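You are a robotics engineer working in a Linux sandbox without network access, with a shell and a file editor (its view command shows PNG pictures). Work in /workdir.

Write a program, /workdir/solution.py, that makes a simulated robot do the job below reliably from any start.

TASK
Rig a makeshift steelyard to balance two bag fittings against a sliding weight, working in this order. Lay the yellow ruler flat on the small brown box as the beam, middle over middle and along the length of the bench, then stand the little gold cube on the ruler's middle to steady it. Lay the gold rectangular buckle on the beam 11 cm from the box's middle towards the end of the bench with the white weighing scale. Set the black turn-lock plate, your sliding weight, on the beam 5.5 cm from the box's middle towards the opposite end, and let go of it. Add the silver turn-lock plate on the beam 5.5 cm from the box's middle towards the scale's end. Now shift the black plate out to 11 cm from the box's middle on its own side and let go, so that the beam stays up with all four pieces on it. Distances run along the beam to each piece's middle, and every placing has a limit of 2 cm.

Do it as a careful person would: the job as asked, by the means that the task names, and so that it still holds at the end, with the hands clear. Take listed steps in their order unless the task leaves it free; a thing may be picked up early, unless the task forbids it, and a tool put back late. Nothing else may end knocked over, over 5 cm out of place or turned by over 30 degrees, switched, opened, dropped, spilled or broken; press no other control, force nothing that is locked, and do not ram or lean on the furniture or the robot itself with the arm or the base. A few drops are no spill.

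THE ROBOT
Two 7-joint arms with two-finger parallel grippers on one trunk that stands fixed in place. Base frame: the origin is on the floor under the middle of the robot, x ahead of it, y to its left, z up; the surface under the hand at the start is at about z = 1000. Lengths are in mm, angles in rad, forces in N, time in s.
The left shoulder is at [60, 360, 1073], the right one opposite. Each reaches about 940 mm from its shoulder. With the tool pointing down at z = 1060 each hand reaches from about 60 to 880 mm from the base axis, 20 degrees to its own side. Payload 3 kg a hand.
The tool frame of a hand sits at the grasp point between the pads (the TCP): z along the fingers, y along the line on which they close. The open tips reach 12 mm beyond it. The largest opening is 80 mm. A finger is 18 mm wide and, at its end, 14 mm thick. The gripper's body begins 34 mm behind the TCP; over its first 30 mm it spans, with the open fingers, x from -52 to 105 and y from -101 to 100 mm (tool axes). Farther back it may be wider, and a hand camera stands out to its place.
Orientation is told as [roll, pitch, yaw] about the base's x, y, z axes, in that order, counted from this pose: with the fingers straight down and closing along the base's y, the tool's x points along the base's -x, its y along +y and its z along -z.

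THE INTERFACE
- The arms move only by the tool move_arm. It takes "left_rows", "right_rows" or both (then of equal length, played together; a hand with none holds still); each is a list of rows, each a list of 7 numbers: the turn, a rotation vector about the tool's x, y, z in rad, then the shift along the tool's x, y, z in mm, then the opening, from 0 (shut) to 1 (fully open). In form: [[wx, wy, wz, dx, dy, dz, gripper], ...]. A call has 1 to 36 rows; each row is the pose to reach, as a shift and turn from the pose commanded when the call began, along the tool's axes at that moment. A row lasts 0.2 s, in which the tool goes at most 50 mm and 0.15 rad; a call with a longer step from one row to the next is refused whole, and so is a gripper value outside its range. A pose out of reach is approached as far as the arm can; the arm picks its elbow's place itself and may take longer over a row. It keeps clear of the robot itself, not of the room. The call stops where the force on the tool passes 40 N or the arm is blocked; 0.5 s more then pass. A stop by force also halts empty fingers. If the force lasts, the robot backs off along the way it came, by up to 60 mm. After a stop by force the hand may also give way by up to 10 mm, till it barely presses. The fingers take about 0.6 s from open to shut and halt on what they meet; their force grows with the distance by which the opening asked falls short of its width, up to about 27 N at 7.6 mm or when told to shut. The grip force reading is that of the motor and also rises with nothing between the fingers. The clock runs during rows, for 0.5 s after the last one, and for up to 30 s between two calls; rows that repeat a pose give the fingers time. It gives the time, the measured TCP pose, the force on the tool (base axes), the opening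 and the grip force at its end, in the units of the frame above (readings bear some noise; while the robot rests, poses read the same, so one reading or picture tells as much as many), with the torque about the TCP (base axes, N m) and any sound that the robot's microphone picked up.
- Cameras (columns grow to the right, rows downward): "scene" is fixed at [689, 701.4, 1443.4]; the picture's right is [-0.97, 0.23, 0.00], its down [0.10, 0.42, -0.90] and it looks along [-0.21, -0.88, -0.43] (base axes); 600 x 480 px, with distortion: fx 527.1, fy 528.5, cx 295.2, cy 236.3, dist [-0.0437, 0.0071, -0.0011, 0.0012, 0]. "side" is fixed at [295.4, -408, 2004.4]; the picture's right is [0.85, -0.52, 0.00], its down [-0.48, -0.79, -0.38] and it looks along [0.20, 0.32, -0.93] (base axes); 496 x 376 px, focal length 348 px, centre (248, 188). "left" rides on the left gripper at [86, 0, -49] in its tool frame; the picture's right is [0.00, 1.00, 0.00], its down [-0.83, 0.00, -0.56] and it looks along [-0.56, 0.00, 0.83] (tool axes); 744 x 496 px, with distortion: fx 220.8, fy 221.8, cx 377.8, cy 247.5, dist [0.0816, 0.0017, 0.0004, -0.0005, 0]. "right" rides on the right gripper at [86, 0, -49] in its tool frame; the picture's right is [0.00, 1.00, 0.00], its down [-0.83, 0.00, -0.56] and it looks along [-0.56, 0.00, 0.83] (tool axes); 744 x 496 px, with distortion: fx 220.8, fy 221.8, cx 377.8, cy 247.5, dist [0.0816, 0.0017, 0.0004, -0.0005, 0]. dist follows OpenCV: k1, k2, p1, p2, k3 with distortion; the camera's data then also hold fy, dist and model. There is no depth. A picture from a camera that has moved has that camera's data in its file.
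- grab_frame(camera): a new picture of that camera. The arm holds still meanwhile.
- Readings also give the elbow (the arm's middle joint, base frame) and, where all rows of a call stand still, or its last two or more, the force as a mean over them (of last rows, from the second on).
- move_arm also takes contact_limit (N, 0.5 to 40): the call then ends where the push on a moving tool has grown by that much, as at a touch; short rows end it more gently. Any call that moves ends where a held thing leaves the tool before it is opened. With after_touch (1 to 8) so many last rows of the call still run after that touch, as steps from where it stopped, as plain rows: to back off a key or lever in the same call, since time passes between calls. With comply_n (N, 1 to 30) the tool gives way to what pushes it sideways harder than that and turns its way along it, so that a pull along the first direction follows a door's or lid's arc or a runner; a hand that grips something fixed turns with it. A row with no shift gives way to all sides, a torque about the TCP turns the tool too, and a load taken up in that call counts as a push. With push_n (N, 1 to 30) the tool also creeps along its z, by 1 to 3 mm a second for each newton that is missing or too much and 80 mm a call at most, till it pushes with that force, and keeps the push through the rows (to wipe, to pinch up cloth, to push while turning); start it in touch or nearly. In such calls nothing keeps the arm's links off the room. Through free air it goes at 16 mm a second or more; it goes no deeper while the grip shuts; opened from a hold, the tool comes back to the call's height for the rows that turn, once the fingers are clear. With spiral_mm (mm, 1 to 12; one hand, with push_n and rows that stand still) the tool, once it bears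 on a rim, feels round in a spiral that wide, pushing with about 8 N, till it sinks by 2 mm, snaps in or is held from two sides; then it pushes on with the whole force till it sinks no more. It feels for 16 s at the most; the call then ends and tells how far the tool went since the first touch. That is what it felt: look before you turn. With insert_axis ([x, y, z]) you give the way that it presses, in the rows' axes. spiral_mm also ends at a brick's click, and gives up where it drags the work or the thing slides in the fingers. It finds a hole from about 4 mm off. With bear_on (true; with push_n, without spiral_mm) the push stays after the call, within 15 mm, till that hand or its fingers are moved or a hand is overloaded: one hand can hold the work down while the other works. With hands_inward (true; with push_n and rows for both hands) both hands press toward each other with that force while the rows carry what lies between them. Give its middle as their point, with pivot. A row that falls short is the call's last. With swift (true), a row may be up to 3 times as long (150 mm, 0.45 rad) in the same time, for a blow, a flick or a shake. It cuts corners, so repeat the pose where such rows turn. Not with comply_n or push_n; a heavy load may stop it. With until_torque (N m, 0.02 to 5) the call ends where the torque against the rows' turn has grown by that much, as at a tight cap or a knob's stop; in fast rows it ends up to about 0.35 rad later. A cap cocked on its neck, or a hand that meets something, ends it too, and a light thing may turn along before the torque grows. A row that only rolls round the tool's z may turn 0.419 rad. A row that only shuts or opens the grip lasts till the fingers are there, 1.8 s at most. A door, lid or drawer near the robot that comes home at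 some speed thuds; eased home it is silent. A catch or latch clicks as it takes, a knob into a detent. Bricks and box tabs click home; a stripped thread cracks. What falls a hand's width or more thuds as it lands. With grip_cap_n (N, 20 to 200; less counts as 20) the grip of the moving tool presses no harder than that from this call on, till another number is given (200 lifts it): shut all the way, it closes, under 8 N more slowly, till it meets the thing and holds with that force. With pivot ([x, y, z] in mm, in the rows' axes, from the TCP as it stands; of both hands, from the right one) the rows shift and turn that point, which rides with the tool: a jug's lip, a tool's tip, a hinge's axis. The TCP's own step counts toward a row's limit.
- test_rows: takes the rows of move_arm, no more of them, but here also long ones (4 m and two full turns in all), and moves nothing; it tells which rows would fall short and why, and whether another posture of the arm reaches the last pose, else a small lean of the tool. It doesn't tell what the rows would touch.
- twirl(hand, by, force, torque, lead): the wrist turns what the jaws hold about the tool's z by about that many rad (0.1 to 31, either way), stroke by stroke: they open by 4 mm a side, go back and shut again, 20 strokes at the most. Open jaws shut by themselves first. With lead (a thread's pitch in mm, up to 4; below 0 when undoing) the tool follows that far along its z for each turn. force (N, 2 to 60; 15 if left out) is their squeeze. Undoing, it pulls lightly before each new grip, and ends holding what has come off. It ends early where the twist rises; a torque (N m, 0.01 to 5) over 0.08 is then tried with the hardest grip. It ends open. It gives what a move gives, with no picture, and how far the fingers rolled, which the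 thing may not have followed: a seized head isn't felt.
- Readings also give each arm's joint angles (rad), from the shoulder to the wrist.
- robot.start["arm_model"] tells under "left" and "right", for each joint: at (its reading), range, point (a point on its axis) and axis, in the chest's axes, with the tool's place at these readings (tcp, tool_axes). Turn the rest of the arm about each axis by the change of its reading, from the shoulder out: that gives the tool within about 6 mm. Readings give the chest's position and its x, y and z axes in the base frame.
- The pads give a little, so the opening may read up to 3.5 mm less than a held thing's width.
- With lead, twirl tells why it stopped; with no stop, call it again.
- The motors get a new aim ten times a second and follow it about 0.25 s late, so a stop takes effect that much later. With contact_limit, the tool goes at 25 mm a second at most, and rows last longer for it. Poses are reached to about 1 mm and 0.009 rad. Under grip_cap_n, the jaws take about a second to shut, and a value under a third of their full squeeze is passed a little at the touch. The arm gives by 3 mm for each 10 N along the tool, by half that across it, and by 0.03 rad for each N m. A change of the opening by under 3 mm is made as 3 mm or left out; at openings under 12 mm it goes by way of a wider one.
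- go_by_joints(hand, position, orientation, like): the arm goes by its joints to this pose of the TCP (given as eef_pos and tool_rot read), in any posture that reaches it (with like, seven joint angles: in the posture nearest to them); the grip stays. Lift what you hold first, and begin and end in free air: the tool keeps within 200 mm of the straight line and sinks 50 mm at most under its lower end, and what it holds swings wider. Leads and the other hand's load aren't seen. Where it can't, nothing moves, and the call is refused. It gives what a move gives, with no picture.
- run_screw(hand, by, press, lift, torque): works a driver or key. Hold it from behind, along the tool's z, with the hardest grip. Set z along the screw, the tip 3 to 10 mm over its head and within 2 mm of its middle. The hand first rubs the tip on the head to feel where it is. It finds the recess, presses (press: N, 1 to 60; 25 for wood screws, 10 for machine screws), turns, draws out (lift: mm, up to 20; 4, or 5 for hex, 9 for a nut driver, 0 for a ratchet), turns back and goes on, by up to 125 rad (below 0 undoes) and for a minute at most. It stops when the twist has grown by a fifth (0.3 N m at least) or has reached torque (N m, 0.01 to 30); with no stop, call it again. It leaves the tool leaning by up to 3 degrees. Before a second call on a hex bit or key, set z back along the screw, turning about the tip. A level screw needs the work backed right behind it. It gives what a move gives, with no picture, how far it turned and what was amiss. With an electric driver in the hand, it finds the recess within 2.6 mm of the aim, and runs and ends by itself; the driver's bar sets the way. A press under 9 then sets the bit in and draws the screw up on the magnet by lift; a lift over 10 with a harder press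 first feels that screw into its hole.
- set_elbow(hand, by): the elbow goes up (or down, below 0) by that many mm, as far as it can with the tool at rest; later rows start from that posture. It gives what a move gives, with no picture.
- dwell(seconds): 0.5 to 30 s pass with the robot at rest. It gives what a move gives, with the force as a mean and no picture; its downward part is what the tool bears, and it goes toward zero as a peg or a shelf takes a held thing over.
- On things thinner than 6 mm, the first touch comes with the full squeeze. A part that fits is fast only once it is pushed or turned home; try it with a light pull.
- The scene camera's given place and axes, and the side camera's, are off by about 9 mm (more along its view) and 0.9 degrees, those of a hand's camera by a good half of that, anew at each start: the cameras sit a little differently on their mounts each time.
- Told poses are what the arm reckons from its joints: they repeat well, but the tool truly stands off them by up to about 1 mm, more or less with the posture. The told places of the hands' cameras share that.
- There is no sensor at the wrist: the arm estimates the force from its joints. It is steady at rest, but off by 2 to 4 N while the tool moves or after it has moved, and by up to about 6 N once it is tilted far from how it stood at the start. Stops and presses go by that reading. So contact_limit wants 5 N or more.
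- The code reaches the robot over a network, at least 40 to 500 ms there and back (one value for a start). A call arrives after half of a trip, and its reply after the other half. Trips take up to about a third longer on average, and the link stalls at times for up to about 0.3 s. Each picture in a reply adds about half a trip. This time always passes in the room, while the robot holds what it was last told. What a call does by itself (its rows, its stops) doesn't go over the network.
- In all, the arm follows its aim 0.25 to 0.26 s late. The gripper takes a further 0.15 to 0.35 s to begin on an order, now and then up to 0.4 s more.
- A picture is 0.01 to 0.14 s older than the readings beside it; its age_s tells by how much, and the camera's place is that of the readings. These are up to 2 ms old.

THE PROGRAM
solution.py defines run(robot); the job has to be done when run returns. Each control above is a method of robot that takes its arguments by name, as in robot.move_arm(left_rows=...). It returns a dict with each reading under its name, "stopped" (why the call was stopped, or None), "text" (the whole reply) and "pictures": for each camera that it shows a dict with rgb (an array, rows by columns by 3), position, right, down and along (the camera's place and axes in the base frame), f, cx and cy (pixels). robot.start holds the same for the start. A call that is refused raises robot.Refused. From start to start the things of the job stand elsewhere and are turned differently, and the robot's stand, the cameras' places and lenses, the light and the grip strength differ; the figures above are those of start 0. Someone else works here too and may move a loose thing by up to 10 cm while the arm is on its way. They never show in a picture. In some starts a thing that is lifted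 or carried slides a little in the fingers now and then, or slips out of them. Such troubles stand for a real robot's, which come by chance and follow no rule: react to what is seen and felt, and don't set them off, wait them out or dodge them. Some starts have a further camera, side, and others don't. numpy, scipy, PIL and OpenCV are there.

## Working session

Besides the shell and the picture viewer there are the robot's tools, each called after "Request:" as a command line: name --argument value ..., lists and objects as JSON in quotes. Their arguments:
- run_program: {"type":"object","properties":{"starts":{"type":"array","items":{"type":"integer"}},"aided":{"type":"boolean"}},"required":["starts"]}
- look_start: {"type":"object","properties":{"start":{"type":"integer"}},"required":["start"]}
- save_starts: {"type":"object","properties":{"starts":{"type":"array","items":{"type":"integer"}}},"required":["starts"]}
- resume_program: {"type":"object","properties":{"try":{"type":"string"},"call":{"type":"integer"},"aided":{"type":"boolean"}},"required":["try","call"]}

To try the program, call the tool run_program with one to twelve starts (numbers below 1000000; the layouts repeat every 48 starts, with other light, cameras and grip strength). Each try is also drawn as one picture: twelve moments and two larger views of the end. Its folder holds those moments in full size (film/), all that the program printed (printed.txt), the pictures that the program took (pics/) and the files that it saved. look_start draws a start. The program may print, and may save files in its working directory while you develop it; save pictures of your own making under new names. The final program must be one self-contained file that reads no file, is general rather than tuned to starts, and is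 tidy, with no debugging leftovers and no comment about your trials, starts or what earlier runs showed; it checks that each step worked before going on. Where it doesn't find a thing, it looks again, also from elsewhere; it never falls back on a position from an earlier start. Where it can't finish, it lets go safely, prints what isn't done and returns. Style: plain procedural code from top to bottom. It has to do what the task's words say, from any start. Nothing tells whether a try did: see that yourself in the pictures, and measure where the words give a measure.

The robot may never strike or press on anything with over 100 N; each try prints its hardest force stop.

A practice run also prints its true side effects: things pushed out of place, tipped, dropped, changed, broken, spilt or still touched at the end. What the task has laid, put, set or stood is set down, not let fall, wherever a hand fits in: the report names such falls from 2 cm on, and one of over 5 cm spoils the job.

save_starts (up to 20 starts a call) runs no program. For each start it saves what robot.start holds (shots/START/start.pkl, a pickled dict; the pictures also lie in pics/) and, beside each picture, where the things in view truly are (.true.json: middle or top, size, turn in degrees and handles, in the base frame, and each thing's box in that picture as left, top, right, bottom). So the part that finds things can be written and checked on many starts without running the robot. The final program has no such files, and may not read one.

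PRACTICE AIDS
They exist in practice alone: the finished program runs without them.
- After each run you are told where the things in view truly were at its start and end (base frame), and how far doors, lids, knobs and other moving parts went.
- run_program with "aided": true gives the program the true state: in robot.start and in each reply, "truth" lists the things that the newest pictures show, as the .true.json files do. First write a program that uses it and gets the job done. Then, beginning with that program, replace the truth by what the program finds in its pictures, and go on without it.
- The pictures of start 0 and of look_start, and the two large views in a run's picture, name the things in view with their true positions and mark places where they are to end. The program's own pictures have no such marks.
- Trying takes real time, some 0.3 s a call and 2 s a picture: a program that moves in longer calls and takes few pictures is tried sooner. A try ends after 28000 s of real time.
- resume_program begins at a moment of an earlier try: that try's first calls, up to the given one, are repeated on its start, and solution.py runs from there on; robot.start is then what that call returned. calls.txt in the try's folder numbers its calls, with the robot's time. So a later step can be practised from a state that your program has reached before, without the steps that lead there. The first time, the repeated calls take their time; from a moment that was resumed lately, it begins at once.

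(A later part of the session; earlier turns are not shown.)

```bash
cd /workdir; cat dev/p2_vision.py
```

```text
# ---------------------------------------------------------------- seeing

def view_of(picture, origin, axes):
    """A picture freed of its lens's distortion, with the place and axes of its camera."""
    lens = np.array([[picture["f"], 0, picture["cx"]], [0, picture.get("fy", picture["f"]), picture["cy"]], [0, 0, 1]])
    rows, columns = picture["rgb"].shape[:2]
    source = cv2.initUndistortRectifyMap(lens, np.array(picture.get("dist", [0.0] * 5)), None, lens,
                                         (columns, rows), cv2.CV_32FC2)[0]
    rgb = cv2.remap(picture["rgb"], source, None, cv2.INTER_CUBIC, borderMode=cv2.BORDER_REPLICATE)
    inside = cv2.inRange(source, (3, 3), (columns - 4, rows - 4)) > 0
    return {"rgb": rgb.astype(np.float32), "lens": lens, "origin": origin, "axes": axes,
            "depth": np.where(inside, 5000, 0).astype(np.float32), "edges": {}}


def at_points(view, image, points):
    """An image's values where some points show in a view, and the points' depths."""
    spots = (points - view["origin"]) @ view["axes"] @ view["lens"].T
    depth = np.maximum(spots[..., 2], 1)
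    column, row = (np.clip(spots[..., i] / depth, 0, image.shape[1 - i] - 1).round().astype(int) for i in (0, 1))
    return image[row, column], depth


def in_sight(view, points):
    nearest, depth = at_points(view, view["depth"], points)
    return nearest > depth - 2


def with_solids(view, solids):
    """The view, knowing how far it sees past some solids, each an origin, axes and blocks."""
    rows, columns = view["depth"].shape
    column, row = np.meshgrid(np.arange(0.5, columns, 2), np.arange(0.5, rows, 2))
    rays = np.tensordot(view["axes"] @ np.linalg.inv(view["lens"]), [column, row, np.ones_like(row)], 1)
    depth = np.full(row.shape, 5000, np.float32)
    for origin, axes, blocks in solids:
        eye, local = (view["origin"] - origin) @ axes, np.tensordot(axes.T, rays, 1).astype(np.float32) + 1e-9
        for low, high in blocks:
            one, other = (np.float32(corner - eye)[:, None, None] / local for corner in (low, high))
            enter, leave = np.minimum(one, other).max(0), np.maximum(one, other).min(0)
            depth = np.where((enter > 0) & (enter < leave), np.minimum(depth, enter), depth)
    depth = cv2.resize(depth, (columns, rows), interpolation=cv2.INTER_NEAREST)
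    return dict(view, depth=np.minimum(view["depth"], depth))


def colours_of(view):
    """Each pixel's yellowness and redness."""
    red, green, blue = np.log(cv2.GaussianBlur(view["rgb"], (0, 0), 1) + 8).transpose(2, 0, 1)
    return np.dstack([2 * green - red - blue, red - green])


def cast_of(view):
    """A camera's colour cast, going by the hand's own white fingers."""
    grey, fingers = view["rgb"].mean(2), (view["depth"] > 0) & (view["depth"] < 100)
    return np.median(colours_of(view)[fingers & (grey >= np.percentile(grey[fingers], 70))], 0)


def tinted(view, name):
    """The pixels that may show a thing. Gold may also glare."""
    glaring = (view["rgb"][..., 0] > 240) & (name in ("cube", "buckle"))
    return np.uint8((cv2.inRange(view["colours"], *TINT[name]) > 0) | glaring)


def edge_field(view, blur):
    """Each pixel's edge as a vector of twice its angle, about 1 long on the ridge of a clear edge."""
    if blur not in view["edges"]:
        smooth = cv2.GaussianBlur(view["rgb"], (0, 0), blur)
        dx, dy = (cv2.Sobel(smooth, -1, *order, scale=blur / 8) for order in ((1, 0), (0, 1)))
        xx, yy, xy = (cv2.transform(a * b, np.ones((1, 3))) for a, b in ((dx, dx), (dy, dy), (dx, dy)))
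        reach = 2 * int(blur + 1) + 1
        ridge = cv2.dilate(xx + yy, np.ones((reach, reach), np.uint8)) + 20
        view["edges"][blur] = np.dstack([(yy - xx) / ridge, -2 * xy / ridge])
    return view["edges"][blur]


def edge_model(blocks, count):
    """Points along the edges of some blocks, and for each edge its direction, the normals of the two
    faces that meet there, its weight, and whether it also shows as a crease between those faces."""
    edges = []
    for (low, high), axis, *sides in itertools.product(np.array(blocks, float), range(3), (-1, 1), (-1, 1)):
        size = high - low
        along, one, other = np.roll(np.eye(3), -axis, 0) * np.c_[[1, *sides]]
        parts = (np.arange(count)[:, None] + 0.5) / count - 0.5
        if size[axis] > 7:
            edges.append((low + size * (0.5 + parts * along + (one + other) / 2), along, one, other,
                          min(size[axis], 60), size.min() > 20))
    return [np.array(column, np.float32) for column in zip(*edges)]


def edge_match(view, model, trials, blur):
    """How well a model's edges lie on the picture's at each trial place, and the share of them in sight."""
    points, ways, one, other, weights, creases = model
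    turns = axes_of(trials)
    eye = np.einsum("nij,ni->nj", turns, view["origin"] - trials[:, :3]).astype(np.float32)
    first, second = (eye @ normals.T > (points[:, 0] * normals).sum(1) for normals in (one, other))
    weights = weights * ((first ^ second) | (first & second & (creases > 0)))
    lens = (view["lens"] @ view["axes"].T @ turns).astype(np.float32)
    spot = lens @ points.reshape(-1, 3).T - lens @ eye[:, :, None]
    depth = np.maximum(spot[:, 2], 3)
    u, v = spot[:, 0] / depth, spot[:, 1] / depth
    seen = (cv2.remap(view["depth"], u, v, cv2.INTER_NEAREST) > depth - 2).reshape(-1, *points.shape[:2])
    field = cv2.remap(edge_field(view, blur), u, v, cv2.INTER_LINEAR).reshape(*seen.shape, 2)
    field = (seen[:, :, None].astype(np.float32) @ field)[:, :, 0]
    way, middle = lens @ ways.T, slice(points.shape[1] // 2, None, points.shape[1])
    du, dv = (way[:, i] * spot[:, 2, middle] - spot[:, i, middle] * way[:, 2] for i in (0, 1))
    agreement = (field[..., 0] * (du * du - dv * dv) + field[..., 1] * 2 * du * dv) / (du * du + dv * dv + 1e-6)
    share = seen.mean(2)
    support = np.sqrt(np.maximum(agreement, 0) / points.shape[1] * share)
    share = (weights * share).sum(1) / weights.sum(1)
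    return ((weights * support).sum(1) / weights.sum(1) / (0.7 * share + 0.3)) ** 2, share


NUDGES = np.vstack([np.zeros(6), np.random.RandomState(0).uniform(-1, 1, (100, 6)),
                    np.kron(np.linspace(-2.5, 2.5, 12)[:, None], np.eye(6))])


def refine(view, model, place, spread, blurs):
    """Nudge a place, by less and less, till the model fits best. Gives the place, fit and share in sight."""
    for blur in blurs:
        nudges = NUDGES * spread
        trials = place + np.c_[nudges[:, :3] @ turn_z(place[3]).T, nudges[:, 3:]]
        fit, seen = edge_match(view, model, trials, blur)
        best = np.argmax(fit)
        place, spread = trials[best], np.multiply(spread, 0.65)
    return place, fit[best], seen[best]


def calibrate(picture, tool_origin, tool_turn):
    """Where a hand's camera truly sits in the tool's frame, going by the open pads, and how well they fit."""
    origin = (picture["position"] - tool_origin) @ tool_turn
    axes = tool_turn.T @ np.array([picture[key] for key in ("right", "down", "along")]).T
    view, model = view_of(dict(picture, rgb=np.minimum(picture["rgb"], 100)), origin, axes), edge_model(PADS, 12)
    rough = refine(view, model, np.zeros(6), [12, 12, 12, 0, 0, 0], (6, 6, 3, 3))[0]
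    pads, fit, _ = refine(view, model, rough, [3, 3, 3, 0.02, 0, 0], (3, 2, 2, 1, 1, 1, 1))
    return fit, (origin - pads[:3]) @ axes_of(pads), axes_of(pads).T @ axes


def rests_of(name, fallen):
    """How a thing may lie, as its height over the bench and its pitch."""
    top = SIZE["box"][2]
    if name == "box":
        return [(0, 0)]
    if name == "ruler":
        slopes = np.radians([3, 6, 10, 14, 18, 23, 28] if fallen else [])
        return [(0, 0), (top, 0)] + [(SIZE[name][0] / 2 * np.sin(slope), slope) for slope in slopes]
    return [(0, 0), (top, 0), (top + SIZE["ruler"][2], 0)]


def is_borne(name, points):
    """Whether there is a known surface under each of some points."""
    borne = on_map("top", points) & (points[:, 2] < BENCH_TOP + 30)
    for other in {"box", "ruler"} & places.keys() - {name}:
        above = points[:, 2] - places[other][2] - SIZE[other][2]
        borne |= (distance_to(points, places[other], SIZE[other]) < 6) & (np.abs(above) < 2)
    if name in PIECES and "ruler" in places:
        borne &= distance_to(points + [0, 0, 1.5], places["ruler"], SIZE["ruler"]) > 0
    return borne


def trial_places(view, name, near, radius, step, fallen):
    """The places around a point, in every turn, at which the picture has a thing's colour."""
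    length, width, height = SIZE[name]
    ticks = np.arange(-radius, radius + 1, step)
    around = np.stack(np.meshgrid(ticks, ticks, [0]), -1).squeeze()
    coloured = np.float32(tinted(view, name) * (view["depth"] > 0))
    patch, least = (int(width / step) | 1, 0.05) if name == "buckle" else (5, 0.1)    # the buckle is an open frame
    trials = []
    for level, pitch in rests_of(name, fallen):
        points = around + [near[0], near[1], BENCH_TOP + level]
        share = cv2.blur(at_points(view, coloured, points + [0, 0, height / 2])[0], (patch, patch))
        points = points[(share > least) & (np.linalg.norm(around, axis=2) <= radius)]
        points = points[on_map("top", points) if pitch else is_borne(name, points)]
        period = 2 * np.pi if pitch else QUARTER if length == width else np.pi
        for yaw in np.linspace(0, period, int(period * length / 2 / step) + 2)[1:]:
            trials.append(np.c_[points, np.tile([yaw, pitch, 0], (len(points), 1))])
    return np.vstack(trials)


def on_faces(view, image, name, place):
    """An image's values on those parts of a thing that nothing else hides."""
    points = skin(shape_of(name) + [[1, 1, 0], [-1, -1, 0]], SIZE[name][1] / 10) @ axes_of(place).T + place[:3]
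    return at_points(view, image, points[in_sight(view, points)])[0]


def past_others(view, name):
    return with_solids(view, [(place[:3], axes_of(place), shape_of(other) + [[-2, -2, 0], [2, 2, 0]])
                              for other, place in places.items() if other != name])


def sightings(view, name, near, radius, fallen=False):
    """Where a thing shows in a view, within a radius of a point, as (fit, place), the best first."""
    length, width, _ = SIZE[name]
    view = past_others(view, name)
    step = (2.5 if radius < 300 else 3.5) if name in PIECES else 5
    per_mm = view["lens"][0, 0] / min(np.linalg.norm(near[:3] - view["origin"]), 250)
    blur = float(np.clip(round(0.6 * step * per_mm), 1.3, 5))
    trials = trial_places(view, name, near, radius, step, fallen)
    rough, fine = edge_model(shape_of(name), 5), edge_model(shape_of(name), 16)
    fits = np.zeros(len(trials))
    for first in range(0, len(trials), 2000):
        fits[first:first + 2000] = edge_match(view, rough, trials[first:first + 2000], blur)[0]
    starts = [places[name]] if name in places else []
    while len(starts) < 14 and fits.max(initial=0) > 0.1:
        starts.append(trials[np.argmax(fits)])
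        fits[np.linalg.norm((trials[:, :3] - starts[-1][:3]) * [1, 1, 3], axis=1) < width / 3] = 0
    others = [place[:3] for other, place in places.items() if other != name and {name, other} <= set(PIECES)]
    found = []
    for start in starts:
        sloping = name == "ruler" and start[4] != 0
        spread = [max(step, length / 20), step, 5 * sloping, 3 * step / length, 0.04 * sloping, 0]
        place, fit, seen = refine(view, fine, start, spread, (blur, min(blur, 2)) * (1 + sloping) + (1.3, 0.8, 0.8, 0.8))
        fit -= 0.08 * sloping
        if fit > LEAST_FIT and seen > 0.55 and all(np.linalg.norm(place[:3] - point) > 18 for point in others):
            tint = on_faces(view, tinted(view, name), name, place)
            if tint.sum() > 0.15 * len(tint):
                found.append((fit, place))
    return best_first(found)


def best_first(entries):
    return sorted(entries, key=lambda entry: -entry[0])


def fit_in_place(view, name):
    """How well a thing fits a view where it was last seen, and the share of it in sight."""
    return refine(past_others(view, name), edge_model(shape_of(name), 16), places[name],
                  [2, 2, 0, 0.01, 0, 0], (3, 2, 1.3, 0.8))[1:]


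def marking(view, name, normal):
    """How strongly a face of a thing is printed or lettered; 0 where the view does not show it well."""
    size, place = np.array(SIZE[name]), places[name]
    ticks = [np.arange(-half, half + 0.1, 0.5) for half in (size / 2 - 3) * np.equal(normal, 0)]
    face = np.stack(np.meshgrid(*ticks), -1).squeeze() + np.add(normal, [0, 0, 1]) * size / 2
    points = face @ axes_of(place).T + place[:3]
    eye = view["origin"] - points.mean((0, 1))
    clear = cv2.erode(np.uint8(in_sight(past_others(view, name), points)), np.ones((15, 15)))[4:-4, 4:-4] > 0
    if eye @ axes_of(place) @ normal < 0.4 * np.linalg.norm(eye) or clear.mean() < 0.5:
        return 0
    shade = np.log(at_points(view, cv2.GaussianBlur(view["rgb"].sum(2), (0, 0), 0.7), points)[0] + 24)
    return (cv2.GaussianBlur(shade, (0, 0), 1) - cv2.GaussianBlur(shade, (0, 0), 3))[4:-4, 4:-4][clear].std()


def tell_plates_apart(views):
    """Swap the two plates' names if the one taken for black has the lighter shadows."""
    shades = []
    for name in PLATES:
        greys = [on_faces(past_others(view, name), view["rgb"].mean(2), name, places[name]) for view in views]
        shades.append(np.median([np.percentile(grey, 10) for grey in greys if len(grey) > 300] or [128]))
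    if shades[0] > shades[1]:
        places["black plate"], places["silver plate"] = places["silver plate"], places["black plate"]


def map_cells():
    x, y = np.meshgrid(np.arange(MAP_SHAPE[0]), np.arange(MAP_SHAPE[1]), indexing="ij")
    return np.dstack([MAP_CORNER + MAP_STEP * np.dstack([x, y]), np.full(MAP_SHAPE, BENCH_TOP)])


def on_map(kind, points):
    cells = np.clip((points[:, :2] - MAP_CORNER) / MAP_STEP, 0, np.subtract(MAP_SHAPE, 1)).round().astype(int)
    return state[kind][cells[:, 0], cells[:, 1]] > 0


def seen_in(views, name):
    """The cells of the map at which any of some views shows a colour."""
    cells = map_cells()
    return np.uint8(np.any([at_points(view, tinted(view, name), cells)[0] & in_sight(view, cells) for view in views], 0))


def map_bench(views):
    """Note where the bench's top is, where it is bare, and how its front edge runs."""
    count, labels = cv2.connectedComponents(cv2.morphologyEx(seen_in(views, "bench"), cv2.MORPH_OPEN, np.ones((5, 5))))
    if count < 2:
        raise Stuck("the bench was not found")
    bare = np.uint8(labels == 1 + np.argmax(np.bincount(labels.ravel())[1:]))
    state["bare"] = cv2.morphologyEx(bare, cv2.MORPH_CLOSE, np.ones((5, 5)))
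    top = cv2.fillConvexPoly(bare.copy(), cv2.convexHull(cv2.findNonZero(bare)), 1)
    state["top"] = cv2.dilate(top, np.ones((7, 7)))
    columns = np.flatnonzero(top.sum(0) > 0.5 * top.sum(0).max())
    edge = map_cells()[top.argmax(0)[columns], columns, :2]
    dx, dy, *state["front"] = cv2.fitLine(np.float32(edge), cv2.DIST_L1, 0, 0.01, 0.001).ravel()
    state["along"] = float(nearest_angle(np.arctan2(dy, dx), QUARTER, np.pi))


def map_ends(views):
    """Wall off what stands at the bench's two ends, and note at which of them the white scale is."""
    turn = turn_z(state["along"])
    front = np.r_[state["front"], BENCH_TOP]
    front += turn[:, 0] * ((places["box"][:3] - front) @ turn[:, 0])
    along, across, _ = ((map_cells() - front) @ turn).transpose(2, 0, 1)
    outlines = cv2.findContours(state["bare"], cv2.RETR_EXTERNAL, cv2.CHAIN_APPROX_SIMPLE)[0]
    taken = ((cv2.drawContours(state["bare"].copy(), outlines, -1, 1, cv2.FILLED) == 0)
             & np.any([in_sight(view, map_cells()) for view in views], 0)
             & (np.abs(along) > 220) & (-370 < across) & (across < -120))
    taken = cv2.morphologyEx(np.uint8(taken), cv2.MORPH_OPEN, cv2.getStructuringElement(cv2.MORPH_ELLIPSE, (17, 17))) > 0
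    white, whiteness = seen_in(views, "scale"), {}
    for side in (1, -1):
        distance = (side * along)[taken & (side * along > 0)].min(initial=1000)
        wall = np.r_[front + turn @ [side * (distance + 200), -250, 0], state["along"], 0, 0]
        state["ends"].append((wall, (400, 500, 195)))
        state["top"][side * along > distance] = 0
        whiteness[side] = white[taken & (side * along > 0) & (side * along < distance + 150)].sum()
    state["scale side"] = max(whiteness, key=whiteness.get)
```

```bash
cd /workdir; cat dev/p3_plan.py dev/p4_move.py
```

```text
# ---------------------------------------------------------------- planning

def bearing(hand, pose):
    x, y, _ = pose[:3] - SHOULDER[hand]
    return np.arctan2(y, x)


def wrist_of(hand, pose):
    """The wrist's middle when the arm reaches out straight to a pose, and the way it points."""
    along = tool_axes(pose)[:, 2]
    out = pose[:3] - WRIST_BACK * along - SHOULDER[hand]
    out = out - along * (out @ along)
    out /= np.linalg.norm(out)
    return pose[:3] - WRIST_BACK * along - WRIST_OFFSET * out, out


def spare_reach(hand, pose):
    return ARM_LENGTH - np.linalg.norm(wrist_of(hand, pose)[0] - SHOULDER[hand])


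def within_reach(hand, pose):
    """The pose, drawn in towards the shoulder if it is too far out."""
    for _ in range(3):
        pose = shifted(pose, -max(0, LEAST_SPARE - spare_reach(hand, pose)) * heading(bearing(hand, pose)))
    return pose


def within_wrist_range(hand, pose):
    """The pose with its yaw counted as the last joint can take it, or None."""
    x, y, _ = wrist_of(hand, pose)[1] @ tool_axes(pose)
    joint = nearest_angle(-OUTWARD[hand] * np.arctan2(y, -x), np.mean(LAST_JOINT))
    if not LAST_JOINT[0] < joint < LAST_JOINT[1]:
        return None
    return np.r_[pose[:3], nearest_angle(pose[3], bearing(hand, pose) + OUTWARD[hand] * joint), pose[4]]


def is_raised(place):
    return place[2] > BENCH_TOP + 30


def obstacles(scene, *left_out):
    return [(place, SIZE[name]) for name, place in scene.items() if name not in left_out] + state["ends"]


def clearance(hand, pose, fingers, blocks):
    """The least gap between the hand or forearm and the blocks or the bench."""
    axes = tool_axes(pose)
    body, fingers = HAND_SKIN @ axes.T + pose[:3], fingers @ axes.T + pose[:3]
    wrist = wrist_of(hand, pose)[0]
    forearm = wrist + np.linspace(0, 0.4, 8)[:, None] * (SHOULDER[hand] + [0, 0, 160] - wrist)
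    gaps = [body[:, 2].min() - BENCH_TOP]
    for place, size in blocks:
        top = place[2] + size[2]
        if forearm[:, 2].min() < top + ARM_RADIUS + 15:
            gaps.append(distance_to(forearm, place, size).min() - ARM_RADIUS)
        if distance_to(pose[:3], place, size) < 220:
            near = np.vstack([body[body[:, 2] < top + 15], fingers[fingers[:, 2] < top - 1]])
            gaps.append(distance_to(near, place, size).min(initial=np.inf))
    return min(gaps)


def grips_of(name):
    """Every way to hold a thing, the plainest first."""
    length, _, height = SIZE[name]
    grips = []
    for turns, width, lift, most_lean, offsets, cost in GRIPS[name]:
        opening = min((width or length + 12) + 18, FULL_OPENING)
        fingers = skin(finger_blocks(opening))
        for hand, turn, flip, lean, offset in itertools.product(
                HANDS, turns, (0, 180), range(-most_lean, most_lean + 1, 5), offsets):
            tilt, misses = np.radians(lean), state["misses"].count((name, hand, np.radians(turn + flip)))
            grips.append({"name": name, "hand": hand, "turn": np.radians(turn + flip), "lean": tilt,
                          "offset": offset, "width": width, "opening": opening, "fingers": fingers,
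                          "lift": lift, "depth": height - lift,
                          "height": lift + TIP * np.cos(tilt) + FINGER_HALF_WIDTH * abs(np.sin(tilt)),
                          "cost": cost + abs(lean) * (1 if lift else 3) + 120 * abs(offset) / length + 20 * misses})
    return sorted(grips, key=lambda grip: grip["cost"])


def pose_for(grip, place):
    point = place[:3] + axes_of(place) @ (grip["offset"] * heading(grip["turn"]) + [0, 0, grip["height"]])
    lean = grip["lean"] + place[4] * np.cos(grip["turn"])
    return within_wrist_range(grip["hand"], np.r_[point, place[3] + grip["turn"], lean])


def way_out(grip, pose):
    """The poses from a grip back along the fingers to where the hand waits and looks."""
    back = 36 if pose[2] > BENCH_TOP + 60 else 60
    return [pose] + [within_reach(grip["hand"], backed_off(pose, by)) for by in range(12, back + 1, 12)]


def way_up(grip, pose):
    """The same for a loaded hand. An upright one keeps its load low."""
    return way_out(grip, pose)[:3 if abs(pose[4]) < 0.1 else None]


def grip_cost(grip, place, blocks, least_gap=4):
    """What it costs to bring a grip to a place and away again; infinite where it can't be done."""
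    hand, pose = grip["hand"], pose_for(grip, place)
    if pose is None:
        return np.inf
    spare = min(spare_reach(hand, pose), spare_reach(hand, backed_off(pose, grip["depth"] + 4)))
    if spare < least_gap:
        return np.inf
    way = way_out(grip, pose)
    way += [within_reach(hand, shifted(way[-1], [0, 0, up]))
            for up in np.arange(15, BENCH_TOP + 110 - way[-1][2], 15)]
    gap = np.inf
    for step in way:
        gap = min(gap, clearance(hand, step, grip["fingers"], blocks))
        if gap < least_gap:
            return np.inf
    return (2 * max(0, 12 - gap) + 0.4 * max(0, 20 - spare) + 0.01 * (400 - OUTWARD[hand] * place[1])
            + 2 * abs(pose[3] - bearing(hand, pose)))


def goal_places(name, distance, scene):
    """The places, alike but for their turn, at which a thing is to end; each with a cost."""
    box, along = scene["box"], state["along"]
    if name == "ruler":
        return [(np.r_[box[:2], box[2] + SIZE["box"][2], along + flip, 0, 0], 0) for flip in (0, np.pi)]
    beam = scene["ruler"]
    direction = nearest_angle(beam[3], along, np.pi)
    point = beam[:3] + heading(direction) * (state["scale side"] * distance + (box[:3] - beam[:3]) @ heading(direction))
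    return [(np.r_[point[:2], beam[2] + SIZE["ruler"][2], direction + k * QUARTER, 0, 0], 8 * (k % 2))
            for k in range(4)]


def cheapest(options):
    return min(options, key=lambda option: option[0], default=(np.inf, None, None))


def best_carry(name, grips, goals, scene):
    """The cheapest way to carry a thing to one of its goals, as (cost, grip, goal)."""
    blocks = obstacles(scene, name)
    best = (np.inf, None, None)
    for grip in grips:
        cost = grip["cost"]
        if grip["width"] and cost < best[0]:
            cost += grip_cost(grip, scene[name], blocks)
            if cost < best[0]:
                best = cheapest([best] + [(cost + extra + grip_cost(grip, goal, blocks), grip, goal)
                                          for goal, extra in goals])
    return best


def good_grips(grips, targets, blocks):
    """Those grips that work at one of some places and cost little more than the best, with their cost."""
    found, least = [], np.inf
    for grip in grips:
        if grip["cost"] < least + 20:
            cost = grip["cost"] + min(extra + grip_cost(grip, place, blocks) for place, extra in targets)
            least = min(least, cost)
            found.append((cost, grip))
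    return sorted((entry for entry in found if entry[0] < least + 20), key=lambda entry: entry[0])


def cheapest_at(place, priced_grips, blocks):
    best = (np.inf, None, None)
    for cost, grip in priced_grips:
        if cost < best[0]:
            best = cheapest([best, (cost + grip_cost(grip, place, blocks), grip, place)])
    return best


def clear_spots(name, scene):
    """Bare places on the bench, away from the beam and the other things, each with a cost."""
    box, others = scene["box"], obstacles(scene, name)
    beam = np.r_[box[:3], state["along"], 0, 0]
    outline = skin([block_of(name)], 15) @ turn_z(state["along"]).T
    spots = []
    for along, across in itertools.product(range(-390, 391, 30), range(-180, 181, 30)):
        spot = shifted(beam, turn_z(state["along"]) @ [along, across, 0])
        room = min(distance_to(outline + spot[:3], place, size).min() for place, size in others)
        beam_room = np.inf if name == "ruler" else distance_to(spot[:3], beam, SIZE["ruler"])
        if room > 22 and beam_room > 90 and on_map("bare", outline + spot[:3]).all():
            spots.append((0.02 * np.linalg.norm(spot[:2] - scene[name][:2])
                          + 0.2 * max(0, 60 - room) + 0.05 * max(0, 160 - beam_room), spot))
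    return sorted(spots, key=lambda entry: entry[0])


def best_detour(name, goals, scene, later):
    """The cheapest carry to a clear spot from which a thing can go on to its goal later."""
    now_blocks, later_blocks, grips = obstacles(scene, name), obstacles(later, name), grips_of(name)
    first = good_grips(grips, [(scene[name], 0)], now_blocks)
    second = good_grips([grip for grip in grips if grip["width"]], goals, later_blocks)
    best = (np.inf, None, None)
    for extra, spot in clear_spots(name, scene) if first and second else ():
        if first[0][0] + second[0][0] + extra + 12 > best[0]:
            break
        turned = [spot + [0, 0, 0, k * QUARTER, 0, 0] for k in (range(4) if name == "cube" else (0, 2))]
        cost, grip, place = cheapest(cheapest_at(place, first, now_blocks) for place in turned)
        if cost + second[0][0] + extra < best[0]:
            onward = min(cheapest_at(place, second, later_blocks)[0] for place in turned)
            best = cheapest([best, (cost + onward + extra, grip, place)])
    return best


def plan_carry(name, distance, beam_laid):
    """The next carry for a thing, as (grip, goal, whether that is only a stop on the bench)."""
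    later = dict(places)
    if name != "ruler" and not beam_laid:
        later["ruler"] = goal_places("ruler", 0, places)[0][0]
    goals = goal_places(name, distance, later)
    cost, grip, goal = best_carry(name, grips_of(name), goals, later)
    in_the_way = name != "ruler" and not beam_laid and (
        is_raised(places[name]) or distance_to(places[name][:3], places["ruler"], SIZE["ruler"]) < 20)
    if cost > 35 or in_the_way:
        detour = best_detour(name, goals, places, later)
        if detour[0] + 5 < cost or in_the_way:
            return detour[1], detour[2], True
    return grip, goal, False


def plan_roll():
    """A carry that tips the cube so far that it settles with its front face up, as (grip, goal)."""
    grips = [grip for grip in grips_of("cube") if abs(np.sin(grip["turn"])) < 0.1 and not grip["offset"]]
    tipped = np.array([0, 0, SIZE["cube"][0] / 2 * np.sin(ROLL), 0, -ROLL, 0])
    goals = [(spot + tipped + [0, 0, 0, k * QUARTER, 0, 0], extra)
             for extra, spot in clear_spots("cube", places)[:30:3] for k in range(4)]
    _, grip, goal = best_carry("cube", grips, goals, places)
    if not grip:
        _, grip, goal = best_detour("cube", goal_places("cube", 0, places), places, places)
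    return grip, goal


def plan_hand_over():
    """A carry that passes the ruler to the other hand, and so turns it over, as (grip, goal)."""
    grips, blocks = grips_of("ruler"), obstacles(places, "ruler")
    _, giver, _ = cheapest_at(places["ruler"], [(grip["cost"], grip) for grip in grips], blocks)
    takers = [(grip["cost"], grip) for grip in grips if giver and grip["hand"] != giver["hand"]
              and not grip["lean"] and abs(grip["offset"] - giver["offset"]) == 40]
    for goal in [goal_places("ruler", 0, places)[0][0]] + [spot for _, spot in clear_spots("ruler", places)]:
        _, taker, _ = cheapest_at(goal, takers, blocks)
        if taker:
            return dict(giver, taker=taker), goal
    return None, None


# ---------------------------------------------------------------- moving

def reading(hand, what):
    return np.array(state["reply"][f"{hand}_{what}"], float)


def measured_pose(hand):
    point, (x, y, z) = reading(hand, "eef_pos"), measured_axes(hand).T
    rough_yaw = bearing(hand, point) + OUTWARD[hand] * reading(hand, "joint angles")[6]
    return np.r_[point, nearest_angle(np.arctan2(-y[0], y[1]), rough_yaw), np.arctan2(x[2], -z[2])]


def measured_axes(hand):
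    return Rotation.from_euler("xyz", reading(hand, "tool_rot")).as_matrix() @ np.diag([-1.0, 1, -1])


def move_through(hand, poses, **options):
    """One call of the arm, a row for each pose. Tells whether it ran to its end."""
    aim, axes = state["aim"][hand], state["axes"][hand]
    rows = [[*Rotation.from_matrix(axes.T @ tool_axes(pose)).as_rotvec(), *((pose[:3] - aim[:3]) @ axes),
             state["opening"][hand] / FULL_OPENING] for pose in poses]
    state["reply"] = robot.move_arm(**{f"{hand}_rows": np.array(rows).tolist()}, **options)
    state["aim"][hand], state["axes"][hand] = poses[-1], tool_axes(poses[-1])
    return not state["reply"]["stopped"]


def is_at_aim(hand, within):
    miss = measured_pose(hand) - state["aim"][hand]
    return np.linalg.norm(miss[:3]) < within and np.abs(miss[3:]).max() < within / 100


def reset_aim(hand):
    """Count the next rows from where the tool is measured to be."""
    state["aim"][hand], state["axes"][hand] = measured_pose(hand), measured_axes(hand)


def has_drifted(hand):
    """Whether a tool that is off its aim is neither pushed aside nor at the end of its reach."""
    still = [[0] * 6 + [state["opening"][hand] / FULL_OPENING]]
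    return (np.linalg.norm(reading(hand, "force")) < 8
            and "every row is in reach" in robot.test_rows(**{f"{hand}_rows": still})["text"])


def follow(hand, way, step, **options):
    """Take the tool through some poses, so many mm a row. Tells whether it came to the last."""
    poses = [state["aim"][hand]]
    for end in way:
        start = poses[-1]
        count = max(1, np.linalg.norm(end[:3] - start[:3]) / step, np.abs(end[3:] - start[3:]).sum() / 0.12)
        poses += list(np.linspace(start, end, int(np.ceil(count)) + 1)[1:])
    for first in range(1, len(poses), 30):
        part = poses[first:first + 30]
        going = move_through(hand, part, **options)
        for has_settled in (False, True):
            if going and not is_at_aim(hand, 2):
                if has_settled and is_at_aim(hand, 30) and has_drifted(hand):
                    reset_aim(hand)
                going = move_through(hand, part[-1:] * 3, **options)
        if not going or not is_at_aim(hand, 4):
            if not going or not is_at_aim(hand, 30):
                reset_aim(hand)
            return False
    return True


def set_fingers(hand, opening):
    state["opening"][hand] = opening
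    follow(hand, [state["aim"][hand]] * 2, 1)


def feel_along(hand, way, step):
    """Follow a way gently, and give up where the tool twice meets something at one spot."""
    for _ in range(4):
        before = state["aim"][hand]
        ahead = np.argmin([np.linalg.norm(pose[:3] - before[:3]) for pose in way])
        if follow(hand, way[min(ahead + 1, len(way) - 1):], step, contact_limit=6):
            return True
        if np.linalg.norm(state["aim"][hand][:3] - before[:3]) < 1.5 or has_slipped():
            break
    return False


def has_slipped():
    return "left the tool" in (state["reply"]["stopped"] or "")


def safe_height(pose, held=None):
    """The height at which the hand, and what it holds, passes over the bench and all on it."""
    points = np.vstack([OPEN_HAND_SKIN, held["skin"]] if held else [OPEN_HAND_SKIN]) @ tool_axes(pose).T
    height = BENCH_TOP + (30 if held else 100) - points[:, 2].min()
    for place, size in obstacles(places, held and held["name"]):
        top = place[2] + size[2] + size[0] / 2 * abs(np.sin(place[4]))
        level = (points + pose[:3]) * [1, 1, 0] + [0, 0, place[2]]
        over = points[distance_to(level, place * [1, 1, 1, 1, 0, 0], size) < 15, 2]
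        height = max(height, top + 10 - over.min(initial=np.inf))
    return height


def travel(hand, goal, held=None, via=None):
    """Go to a pose over everything in the way; low with a load, well up without one."""
    start = state["aim"][hand]
    corners = np.array([start, goal] if via is None else [start, np.r_[via[:2], goal[2:]], goal])
    legs = np.maximum(np.linalg.norm(np.diff(corners[:, :2], axis=0), axis=1) / 24,
                      np.abs(np.diff(corners[:, 3:], axis=0)).sum(1) / 0.11)
    if legs.sum() < 0.5:
        return follow(hand, [goal], 20)
    way = np.vstack([start] + [np.linspace(a, b, int(leg) + 2)[1:] for a, b, leg in zip(corners, corners[1:], legs)])
    if held:
        way[:, 2] = min(start[2], goal[2])
    needed = np.array([max(safe_height(pose, held), safe_height(within_reach(hand, shifted(pose, [0, 0, 60])), held))
                       for pose in way])
    apart = np.abs(np.subtract.outer(np.arange(len(way)), np.arange(len(way))))
    way[:, 2] = np.maximum(way[:, 2], (needed - 20 * np.maximum(apart - 1, 0)).max(1))
    return follow(hand, [within_reach(hand, pose) for pose in way] + [goal], 32 if held else 45)


def lookout(hand, number):
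    return np.multiply(LOOKOUTS[number], [1, OUTWARD[hand], 1, 1, 1])


def park(hand):
    state["opening"][hand] = FULL_OPENING
    for _ in range(2):
        if np.abs(state["aim"][hand] - lookout(hand, 0)).max() > 0.1:
            travel(hand, lookout(hand, 0))


def bring(hand, pose, opening=FULL_OPENING):
    """Take an empty hand to a pose, with the other one out of the way."""
    park(HANDS[hand == "left"])
    state["opening"][hand], state["hand"] = opening, hand
    return travel(hand, pose)
```

```bash
cd /workdir; cat dev/p5_job.py; cat dev/p9_debug.py
```

```text
# ---------------------------------------------------------------- looking

def look(hand):
    """A view from a hand's camera. Open fingers also tell how that camera sits on its mount."""
    picture = robot.grab_frame(camera=hand)["pictures"][hand]
    origin, axes, opening = reading(hand, "eef_pos"), measured_axes(hand), float(reading(hand, "width"))
    mounts = state["mounts"][hand]
    if not mounts or opening > FULL_OPENING - 1 and len(mounts) < 4:
        mounts.append(calibrate(picture, origin, axes))
    _, offset, turn = best_first(mounts)[0]
    view = view_of(picture, origin + axes @ offset, axes @ turn)
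    own_blocks = np.array(finger_blocks(opening) + [HAND_BLOCKS[0]]) + [[-1.5, -1.5, -1.5], [1.5, 1.5, -1]]
    view = with_solids(view, [(origin, axes, own_blocks)])
    if hand not in state["cast"]:
        state["cast"][hand] = cast_of(view)
    return dict(view, colours=colours_of(view) - state["cast"][hand])


def look_at(point, yaw, height):
    """A view of a point with the tool at this yaw and height over it, by a hand that gets there; or None."""
    for hand in sorted(HANDS, key=lambda hand: hand != state["hand"]):
        wanted = np.r_[point[:3] - 25 * heading(yaw) + [0, 0, height], yaw, 0]
        wanted[2] = max(wanted[2], safe_height(wanted) + 20)
        pose = within_wrist_range(hand, within_reach(hand, wanted))
        if pose is None or OUTWARD[hand] * pose[1] < -220:
            continue
        if np.linalg.norm(pose[:3] - wanted[:3]) < 40 or OUTWARD[hand] * pose[1] >= 0:
            bring(hand, pose)
            return look(hand)
    return None


def locate(view, name, near, radius, fallen=False):
    """Note a thing's place if a view shows it near a point. Gives its fit, or 0."""
    found = sightings(view, name, near, radius, fallen) if view else []
    if not found:
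        return 0
    fit, places[name] = found[0]
    return fit


def middle_of(view):
    """The point of the bench at the middle of a view."""
    return view["origin"] + view["axes"][:, 2] * (BENCH_TOP - view["origin"][2]) / view["axes"][2, 2]


def find(name, near):
    """Look for a thing from one side after another, first around a point and then all over the bench."""
    front = state["along"] - QUARTER
    around = [(near[:2], turn, 200) for turn in (0, 1.3, -1.3, 2.4, -2.4)]
    all_over = [((x, y), 0, 230) for y in (-450, -150, 150, 400) for x in (500, 750)]
    for point, turn, height in around + all_over:
        point = np.r_[point, BENCH_TOP]
        if locate(look_at(point, front + turn, height), name, point, 280, True):
            rough = places[name]
            side = nearest_angle(rough[3] + QUARTER, front, np.pi) if name == "ruler" else front + turn
            if locate(look_at(rough, side, 150 if name == "ruler" else 120), name, rough, 130, True):
                return
    raise Stuck(f"the {name} was not found")


def survey():
    """Map the bench, and find the box, the ruler and the four pieces."""
    views = []
    for hand, number in itertools.product(HANDS, range(len(LOOKOUTS))):
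        bring(hand, lookout(hand, number))
        views.append(look(hand))
    map_bench(views)
    for name in SIZE:
        found = best_first((fit - np.linalg.norm(place[:3] - view["origin"]) / 1500, place)
                           for view in views for fit, place in sightings(view, name, middle_of(view), 330))
        if found:
            places[name] = found[0][1]
        else:
            find(name, places.get("box", middle_of(views[-1])))
        if name == "box":
            map_ends(views)
    tell_plates_apart(views)


def check_place(hand, name, slack):
    """Look at a thing from where the hand is, and note its place. Tells "there", "moved" or "hidden"."""
    view, before = look(hand), places[name]
    old_fit, seen = fit_in_place(view, name)
    fit = locate(view, name, before, 130)
    if not fit:
        return "moved" if seen > 0.55 and old_fit < 0.2 else "hidden"
    moved = places[name] - before
    lengthwise = moved[:3] @ heading(before[3])
    if name == "ruler" and (abs(lengthwise) < 20 or fit < old_fit + 0.05):
        # Seen along its length, the ruler's ends tell less than they did from the side.
        moved[:3] -= lengthwise * heading(before[3])
    moved[3] = nearest_angle(moved[3], 0, QUARTER if name == "cube" else np.pi)
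    places[name] = before + moved
    return "there" if np.linalg.norm(moved[:3]) < slack and abs(moved[3]) < 0.2 else "moved"


def is_face_up(name):
    """Whether the ruler's print or the cube's letter is on top. If not, the cube's front is where its letter is."""
    place, plain = places[name], False
    turns = (QUARTER, -QUARTER) if name == "ruler" else np.arange(4) * QUARTER
    sides = dict.fromkeys(turns, 2.5 * LEAST_MARKING)    # a side that can't be seen is likelier than a plain one
    for turn in sorted(turns, key=lambda turn: -np.sin(state["along"] - place[3] - turn)):
        view = look_at(place, place[3] + turn, 120)
        if locate(view, name, place, 30, True):
            places[name][3] = nearest_angle(places[name][3], place[3], QUARTER if name == "cube" else 2 * np.pi)
            top = marking(view, name, (0, 0, 1))
            if top > LEAST_MARKING:
                return True
            plain = plain or top > 0
            if name == "cube":
                sides[turn] = marking(view, name, -heading(turn).round()) or sides[turn]
    if plain and name == "cube":
        places[name][3] += max(sides, key=sides.get) + np.pi
    return not plain


def inspect_beam():
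    """Look at the box from the front, and note where it is and what lies on it."""
    view = look_at(shifted(places["box"], [0, 0, SIZE["box"][2]]), state["along"] - QUARTER, 85)
    expected = ["box"] + [name for name in SIZE if is_raised(places[name])]
    for name in [name for name in expected if not locate(view, name, places[name], 60)]:
        find(name, places[name])


# ---------------------------------------------------------------- carrying

def is_held(grip):
    width = reading(grip["hand"], "width")
    return not has_slipped() and (abs(width - grip["width"]) < 3 if grip["width"] else width > 3)


def close_on(grip):
    """Shut the fingers on a thing, and note what the hand then holds. Tells whether it holds it."""
    set_fingers(grip["hand"], max(0, (grip["width"] or 0) - 5))
    if is_held(grip):
        pose = np.r_[grip["offset"] * heading(grip["turn"]) + [0, 0, grip["height"]], grip["turn"], grip["lean"]]
        state["held"] = dict(grip, skin=(skin([block_of(grip["name"])]) - pose[:3]) @ tool_axes(pose))
    return is_held(grip)


def pick_up(grip, just_seen):
    """Bring a hand to a thing and take hold of it. Tells whether the fingers closed on it."""
    name, hand = grip["name"], grip["hand"]
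    if not bring(hand, way_out(grip, pose_for(grip, places[name]))[-1], grip["opening"]):
        return False
    if check_place(hand, name, 15) != "there" and not just_seen:
        return False
    place = places[name]
    if grip_cost(grip, place, obstacles(places, name), 2) == np.inf:
        return False
    pose, *back = way_out(grip, pose_for(grip, place))
    # For a flat thing the finger tips feel for the surface, but they must not press on the beam.
    feels = not grip["lift"] and (name == "ruler" or not is_raised(place))
    way = back[::-1] + [shifted(pose, [0, 0, 3 if feels else 0.5])]
    down = follow(hand, way[:1], 10) and feel_along(hand, way, 5)
    if down and feels:
        feel_along(hand, [shifted(pose, [0, 0, -5])], 1)
        down = state["aim"][hand][2] < pose[2] + 2.5
    if down and (just_seen or check_place(hand, name, 8) != "moved"):
        places[name] = place
        if close_on(dict(grip, height=grip["height"] + state["aim"][hand][2] - pose[2])):
            return True
    set_fingers(hand, grip["opening"])
    follow(hand, back, 12)
    return False


def hand_over(taker):
    """Hold the ruler upright in front of the box, and take it from its other side with the other hand."""
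    giver = state["held"]
    middle = np.array([min(places["box"][0] - 150, 520), 0, BENCH_TOP + 205])
    level, upright = {}, {}
    for grip, distance in ((giver, giver["height"]), (taker, TIP - 6)):
        hand = grip["hand"]
        point = middle + [0, OUTWARD[hand] * distance, -grip["offset"]]
        upright[hand] = np.r_[point, OUTWARD[hand] * QUARTER, QUARTER + grip["lean"]]
        level[hand] = np.r_[point + [0, OUTWARD[hand] * 110, 0], OUTWARD[hand] * QUARTER, grip["lean"]]
    one, other = giver["hand"], taker["hand"]
    state["opening"][other] = taker["opening"]
    if (travel(one, level[one], giver) and follow(one, [upright[one]], 20) and is_held(giver)
            and travel(other, level[other]) and follow(other, [backed_off(upright[other], 50)], 20)
            and feel_along(other, [upright[other]], 5) and close_on(taker)):
        one, other = other, one
    if not has_slipped():
        set_fingers(other, FULL_OPENING)
        if state["aim"][other][4] > 1:
            follow(other, [backed_off(upright[other], 50), level[other]], 20)
        park(other)
        follow(one, [level[one]], 20)


def set_down(goal):
    """Carry the thing in the hand to a place and let go of it there. Tells whether that worked."""
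    held = state["held"]
    name, hand = held["name"], held["hand"]
    if not is_held(held) or pose_for(held, goal) is None:
        return False
    pose, *back = way_up(held, pose_for(held, goal))
    via = None
    if is_raised(goal) and is_raised(places[name]):
        back = back[:1]
    elif is_raised(goal):
        across = heading(state["along"] + QUARTER)
        via = pose[:3] + across * (100 if (state["aim"][hand] - pose)[:3] @ across > -40 else -100)
    if not travel(hand, back[-1], held, via) or not is_held(held):
        return False
    feel_along(hand, back[::-1] + [shifted(pose, [0, 0, 1.2])], 3)
    places[name] = shifted(goal, state["aim"][hand][:3] - pose[:3])
    if not is_held(held):
        return False
    on_box = name == "ruler" and is_raised(goal)
    if state["aim"][hand][2] > pose[2] + 8 or on_box and check_place(hand, "box", 12) == "moved":
        follow(hand, back, 12)
        return False
    set_fingers(hand, held["opening"])
    state["held"], places[name] = None, goal
    follow(hand, way_out(held, pose)[1:], 10)
    return True


def carry(grip, goal, just_seen):
    """Move a thing to a place; where that fails, put it back or find where it fell. Tells whether it was taken."""
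    name = grip["name"]
    if not pick_up(grip, just_seen):
        return False
    origin = places[name]
    up = way_up(grip, state["aim"][grip["hand"]])[1:]
    follow(grip["hand"], up[:1] if is_raised(goal) and is_raised(origin) else up, 12)
    if "taker" in grip and is_held(grip):
        hand_over(grip["taker"])
    held = state["held"]
    if set_down(goal):
        if is_raised(goal):
            state["fallen"].discard(name)
        elif goal[4]:
            find(name, goal)
    elif set_down(origin * [1, 1, 1, 1, 0, 0]):
        find("box", places["box"])
    elif is_held(held):
        raise Stuck(f"the {name} could not be set down")
    else:
        near = state["aim"][held["hand"]]
        state["held"], places[name] = None, np.r_[near[:2], BENCH_TOP, origin[3], 0, 0]
        state["fallen"].add(name)
        set_fingers(held["hand"], held["opening"])
        follow(held["hand"], way_out(held, near)[1:], 12)
        find(name, near)
    return True


def let_go():
    """Lower what is still held until it rests on something, and open the fingers."""
    held = state["held"]
    if held:
        hand, pose = held["hand"], state["aim"][held["hand"]]
        feel_along(hand, [np.r_[pose[:2], BENCH_TOP + held["height"], pose[3:]]], 3)
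        set_fingers(hand, held["opening"])
        follow(hand, way_out(held, state["aim"][hand])[1:], 10)


# ---------------------------------------------------------------- the job

def is_in_place(name, distance):
    goal = goal_places(name, distance, places)[0][0]
    along, across, up = (places[name][:3] - goal[:3]) @ turn_z(state["along"])
    square = name != "ruler" or abs(nearest_angle(places[name][3] - goal[3], 0, np.pi)) < 0.08
    return (abs(along) < 11 and abs(across) < 9 and abs(up) < 5 and square and not places[name][4:].any()
            and name not in state["fallen"])


def open_steps():
    """The steps still to do. The black plate's first place only counts till the silver plate is on."""
    if not is_in_place(*STEPS[0]):
        return list(STEPS)
    steps = STEPS[:3] + STEPS[4:] if is_in_place(*STEPS[4]) else STEPS
    return [step for step in steps if not is_in_place(*step)]


def next_carry(name, distance):
    """The carry that serves a step. Before the ruler is laid, pieces that it would shut in are moved."""
    if name == "ruler":
        for piece, piece_distance in STEPS[4:0:-1]:
            grip, goal, is_stop = plan_carry(piece, piece_distance, False)
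            if is_stop and grip:
                return grip, goal
    if name in state["fallen"] - {"buckle", *PLATES} and state["turnovers"] < 6 and not is_face_up(name):
        state["turnovers"] += 1
        grip, goal = plan_roll() if name == "cube" else plan_hand_over()
        if grip:
            return grip, goal
    return plan_carry(name, distance, name != "ruler")[:2]


def rig_steelyard():
    survey()
    just_seen = None
    for _ in range(40):
        steps = open_steps()
        if not steps:
            return
        grip, goal = next_carry(*steps[0])
        name = grip["name"] if grip else steps[0][0]
        if grip and carry(grip, goal, name == just_seen):
            just_seen = None
            if is_raised(places["ruler"]):
                inspect_beam()
        elif grip or name != just_seen:
            before = places[name]
            find(name, before)
            just_seen = name if np.linalg.norm(places[name][:3] - before[:3]) < 8 else None
            if grip and just_seen:
                state["misses"].append((name, grip["hand"], grip["turn"]))
        else:
            raise Stuck(f"neither hand can get at the {name}")
    raise Stuck("too many carries went wrong")


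def run(the_robot):
    global robot
    robot = the_robot
    places.clear()
    state.update(reply=robot.start, aim={}, axes={}, opening=dict.fromkeys(HANDS, FULL_OPENING), hand="left",
                 mounts={hand: [] for hand in HANDS}, cast={}, along=QUARTER, ends=[],
                 held=None, fallen=set(), misses=[], turnovers=0)
    for hand in HANDS:
        reset_aim(hand)
    try:
        rig_steelyard()
        print("Done: the beam is up with all four pieces in their places.")
    except (Stuck, robot.Refused) as reason:
        let_go()
        steps = open_steps() if len(places) == len(SIZE) else STEPS
        print(f"Not finished, as {reason}. Not done:", ", ".join(f"{name} at {distance} mm" for name, distance in steps))
    for hand in HANDS:
        park(hand)


# ================================================================ DEV ONLY
import pickle, time, traceback
LOG, _T = [], {}
def _say(*a): print('%6.1f' % state['reply']['time'], *a, file=open('dbg.txt', 'a'))
def _note(r):
    m = {'ruler': 'ruler', 'small brown box': 'box', 'letter die': 'cube', 'buckle': 'buckle'}; pl = iter(PLATES)
    for t in r.get("truth") or []:
        n = m.get(t['name']) or (next(pl) if t['name'] == 'turn-lock plate' else None)
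        if n: _T[n] = np.array([*t['centre'][:2], t['foot_top_z'][0], np.radians(t['yaw']), t['tilt'], t['centre'][2]])
def _p(n):
    if n not in places: return n + ' ?'
    p = places[n]; s = '%s (%d %d %d y%d' % (n, *p[:3].round(), np.degrees(p[3])) + (' p%d r%d)' % tuple(np.degrees(p[4:])) if p[4:].any() else ')')
    if n in _T:
        t = _T[n]; e = p[:3] - t[:3]; a = np.degrees(nearest_angle(p[3] - t[3], 0, QUARTER if n == 'cube' else np.pi))
        s += ' err %d %d %d a%d' % (*e.round(), round(a)) + (' TILT %d' % t[4] if t[4] > 2 else '') + (' BIG' if np.abs(e).max() > 6 or abs(a) > 8 else '')
    return s
class _Robot:
    def __init__(self, r): self.r, self.start, self.Refused = r, r.start, r.Refused
    def move_arm(self, **k):
        r = self.r.move_arm(**k); _note(r)
        if r['stopped'] and not k.get('contact_limit') or 'left the tool' in (r['stopped'] or ''): _say('   STOP', r['stopped'][:90])
        return r
    def test_rows(self, **k): return self.r.test_rows(**k)
    def grab_frame(self, camera):
        r = self.r.grab_frame(camera=camera); _note(r); p = dict(r['pictures'][camera]); p['rgb'] = cv2.imencode('.png', p['rgb'])[1]
        LOG.append(dict(tag=[f.name for f in traceback.extract_stack() if f.name in ('survey', 'find', 'pick_up', 'set_down', 'inspect_beam', 'is_face_up')], hand=camera, pic=p, truth=dict(_T), places=dict(places), pose=measured_pose(camera), axes=measured_axes(camera), width=float(reading(camera, 'width')), time=state['reply']['time']))
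        return r
def _wrap(fname, after, before=None):
    f = globals()[fname]
    def g(*a, **k):
        if before: before(*a, **k)
        t0 = time.time(); r = f(*a, **k); state['dt'] = time.time() - t0
        if after: after(r, *a, **k)
        return r
    globals()[fname] = g
def _g(g): return '%s %s turn %d lean %d off %d lift %d' % (g['name'], g['hand'], np.degrees(g['turn']), round(np.degrees(g['lean'])), g['offset'], g['lift'])
_wrap('sightings', lambda r, *a, **k: state.update(fit=r[0][0] if r else 0))
_wrap('survey', lambda r: _say('survey %.0fs' % state['dt'], '; '.join(map(_p, SIZE)), 'along %.1f' % np.degrees(state['along']), [round(w[1] - places['box'][1] - 200 * np.sign(w[1])) for w, _ in state['ends']], state['scale side'], [np.round([m[0] for m in ms], 2) for ms in state['mounts'].values()]))
_wrap('locate', lambda r, v, n, *a, **k: _say('     #%d see' % (len(LOG) - 1), _p(n) if r else n + ' NONE', 'fit %.2f' % state['fit'], '%.1fs' % state['dt']))
_wrap('check_place', lambda r, h, n, s: r != 'moved' or _say('   check False', n, r))
_wrap('find', None, lambda n, near: _say('  FIND', n, near[:3].round(), 'true', _T.get(n, np.zeros(6))[[0,1,2,4]].round().astype(int)))
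_wrap('next_carry', lambda r, n, d: _say('PLAN %.0fs' % state['dt'], n, d, '->', _g(r[0]) if r[0] else None, r[1][:4].round(1) if r[0] else ''))
_wrap('pick_up', lambda r, g, j: _say('  pick', r, 'w %.1f' % reading(g['hand'], 'width'), 'h %.1f' % (state['held']['height'] - g['height']) if r else '', _p(g['name'])))
_wrap('set_down', lambda r, goal: _say('  set', r))
_wrap('set_fingers', None, lambda h, o: state['held'] and _say('   release', _p(state['held']['name']), 'ruler tilt', _T.get('ruler', [0] * 5)[4]))
_wrap('travel', lambda r, h, goal, *a, **k: r or _say('   TRAVEL SHORT', h, measured_pose(h).round(2), goal.round(2)))
_wrap('marking', lambda r, v, n, nrm: _say('     mark', n, nrm, '%.4f' % r))
_wrap('is_face_up', lambda r, n: _say('  FACE', r, _p(n)))
_wrap('hand_over', lambda r, t: _say('  HANDOVER', state['held']['hand'], _T['ruler'].round(1)))
_wrap('has_drifted', lambda r, h: _say('   DRIFT', r, h, (measured_pose(h) - state['aim'][h]).round(2)))
np.set_printoptions(suppress=True)
_run = run
def run(r):
    try: _run(_Robot(r))
    finally:
        _say('END', '; '.join(map(_p, SIZE)))
        pickle.dump(dict(log=LOG, state={k: v for k, v in state.items() if k not in ('reply', 'held')}), open('log2.pkl', 'wb'))
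```

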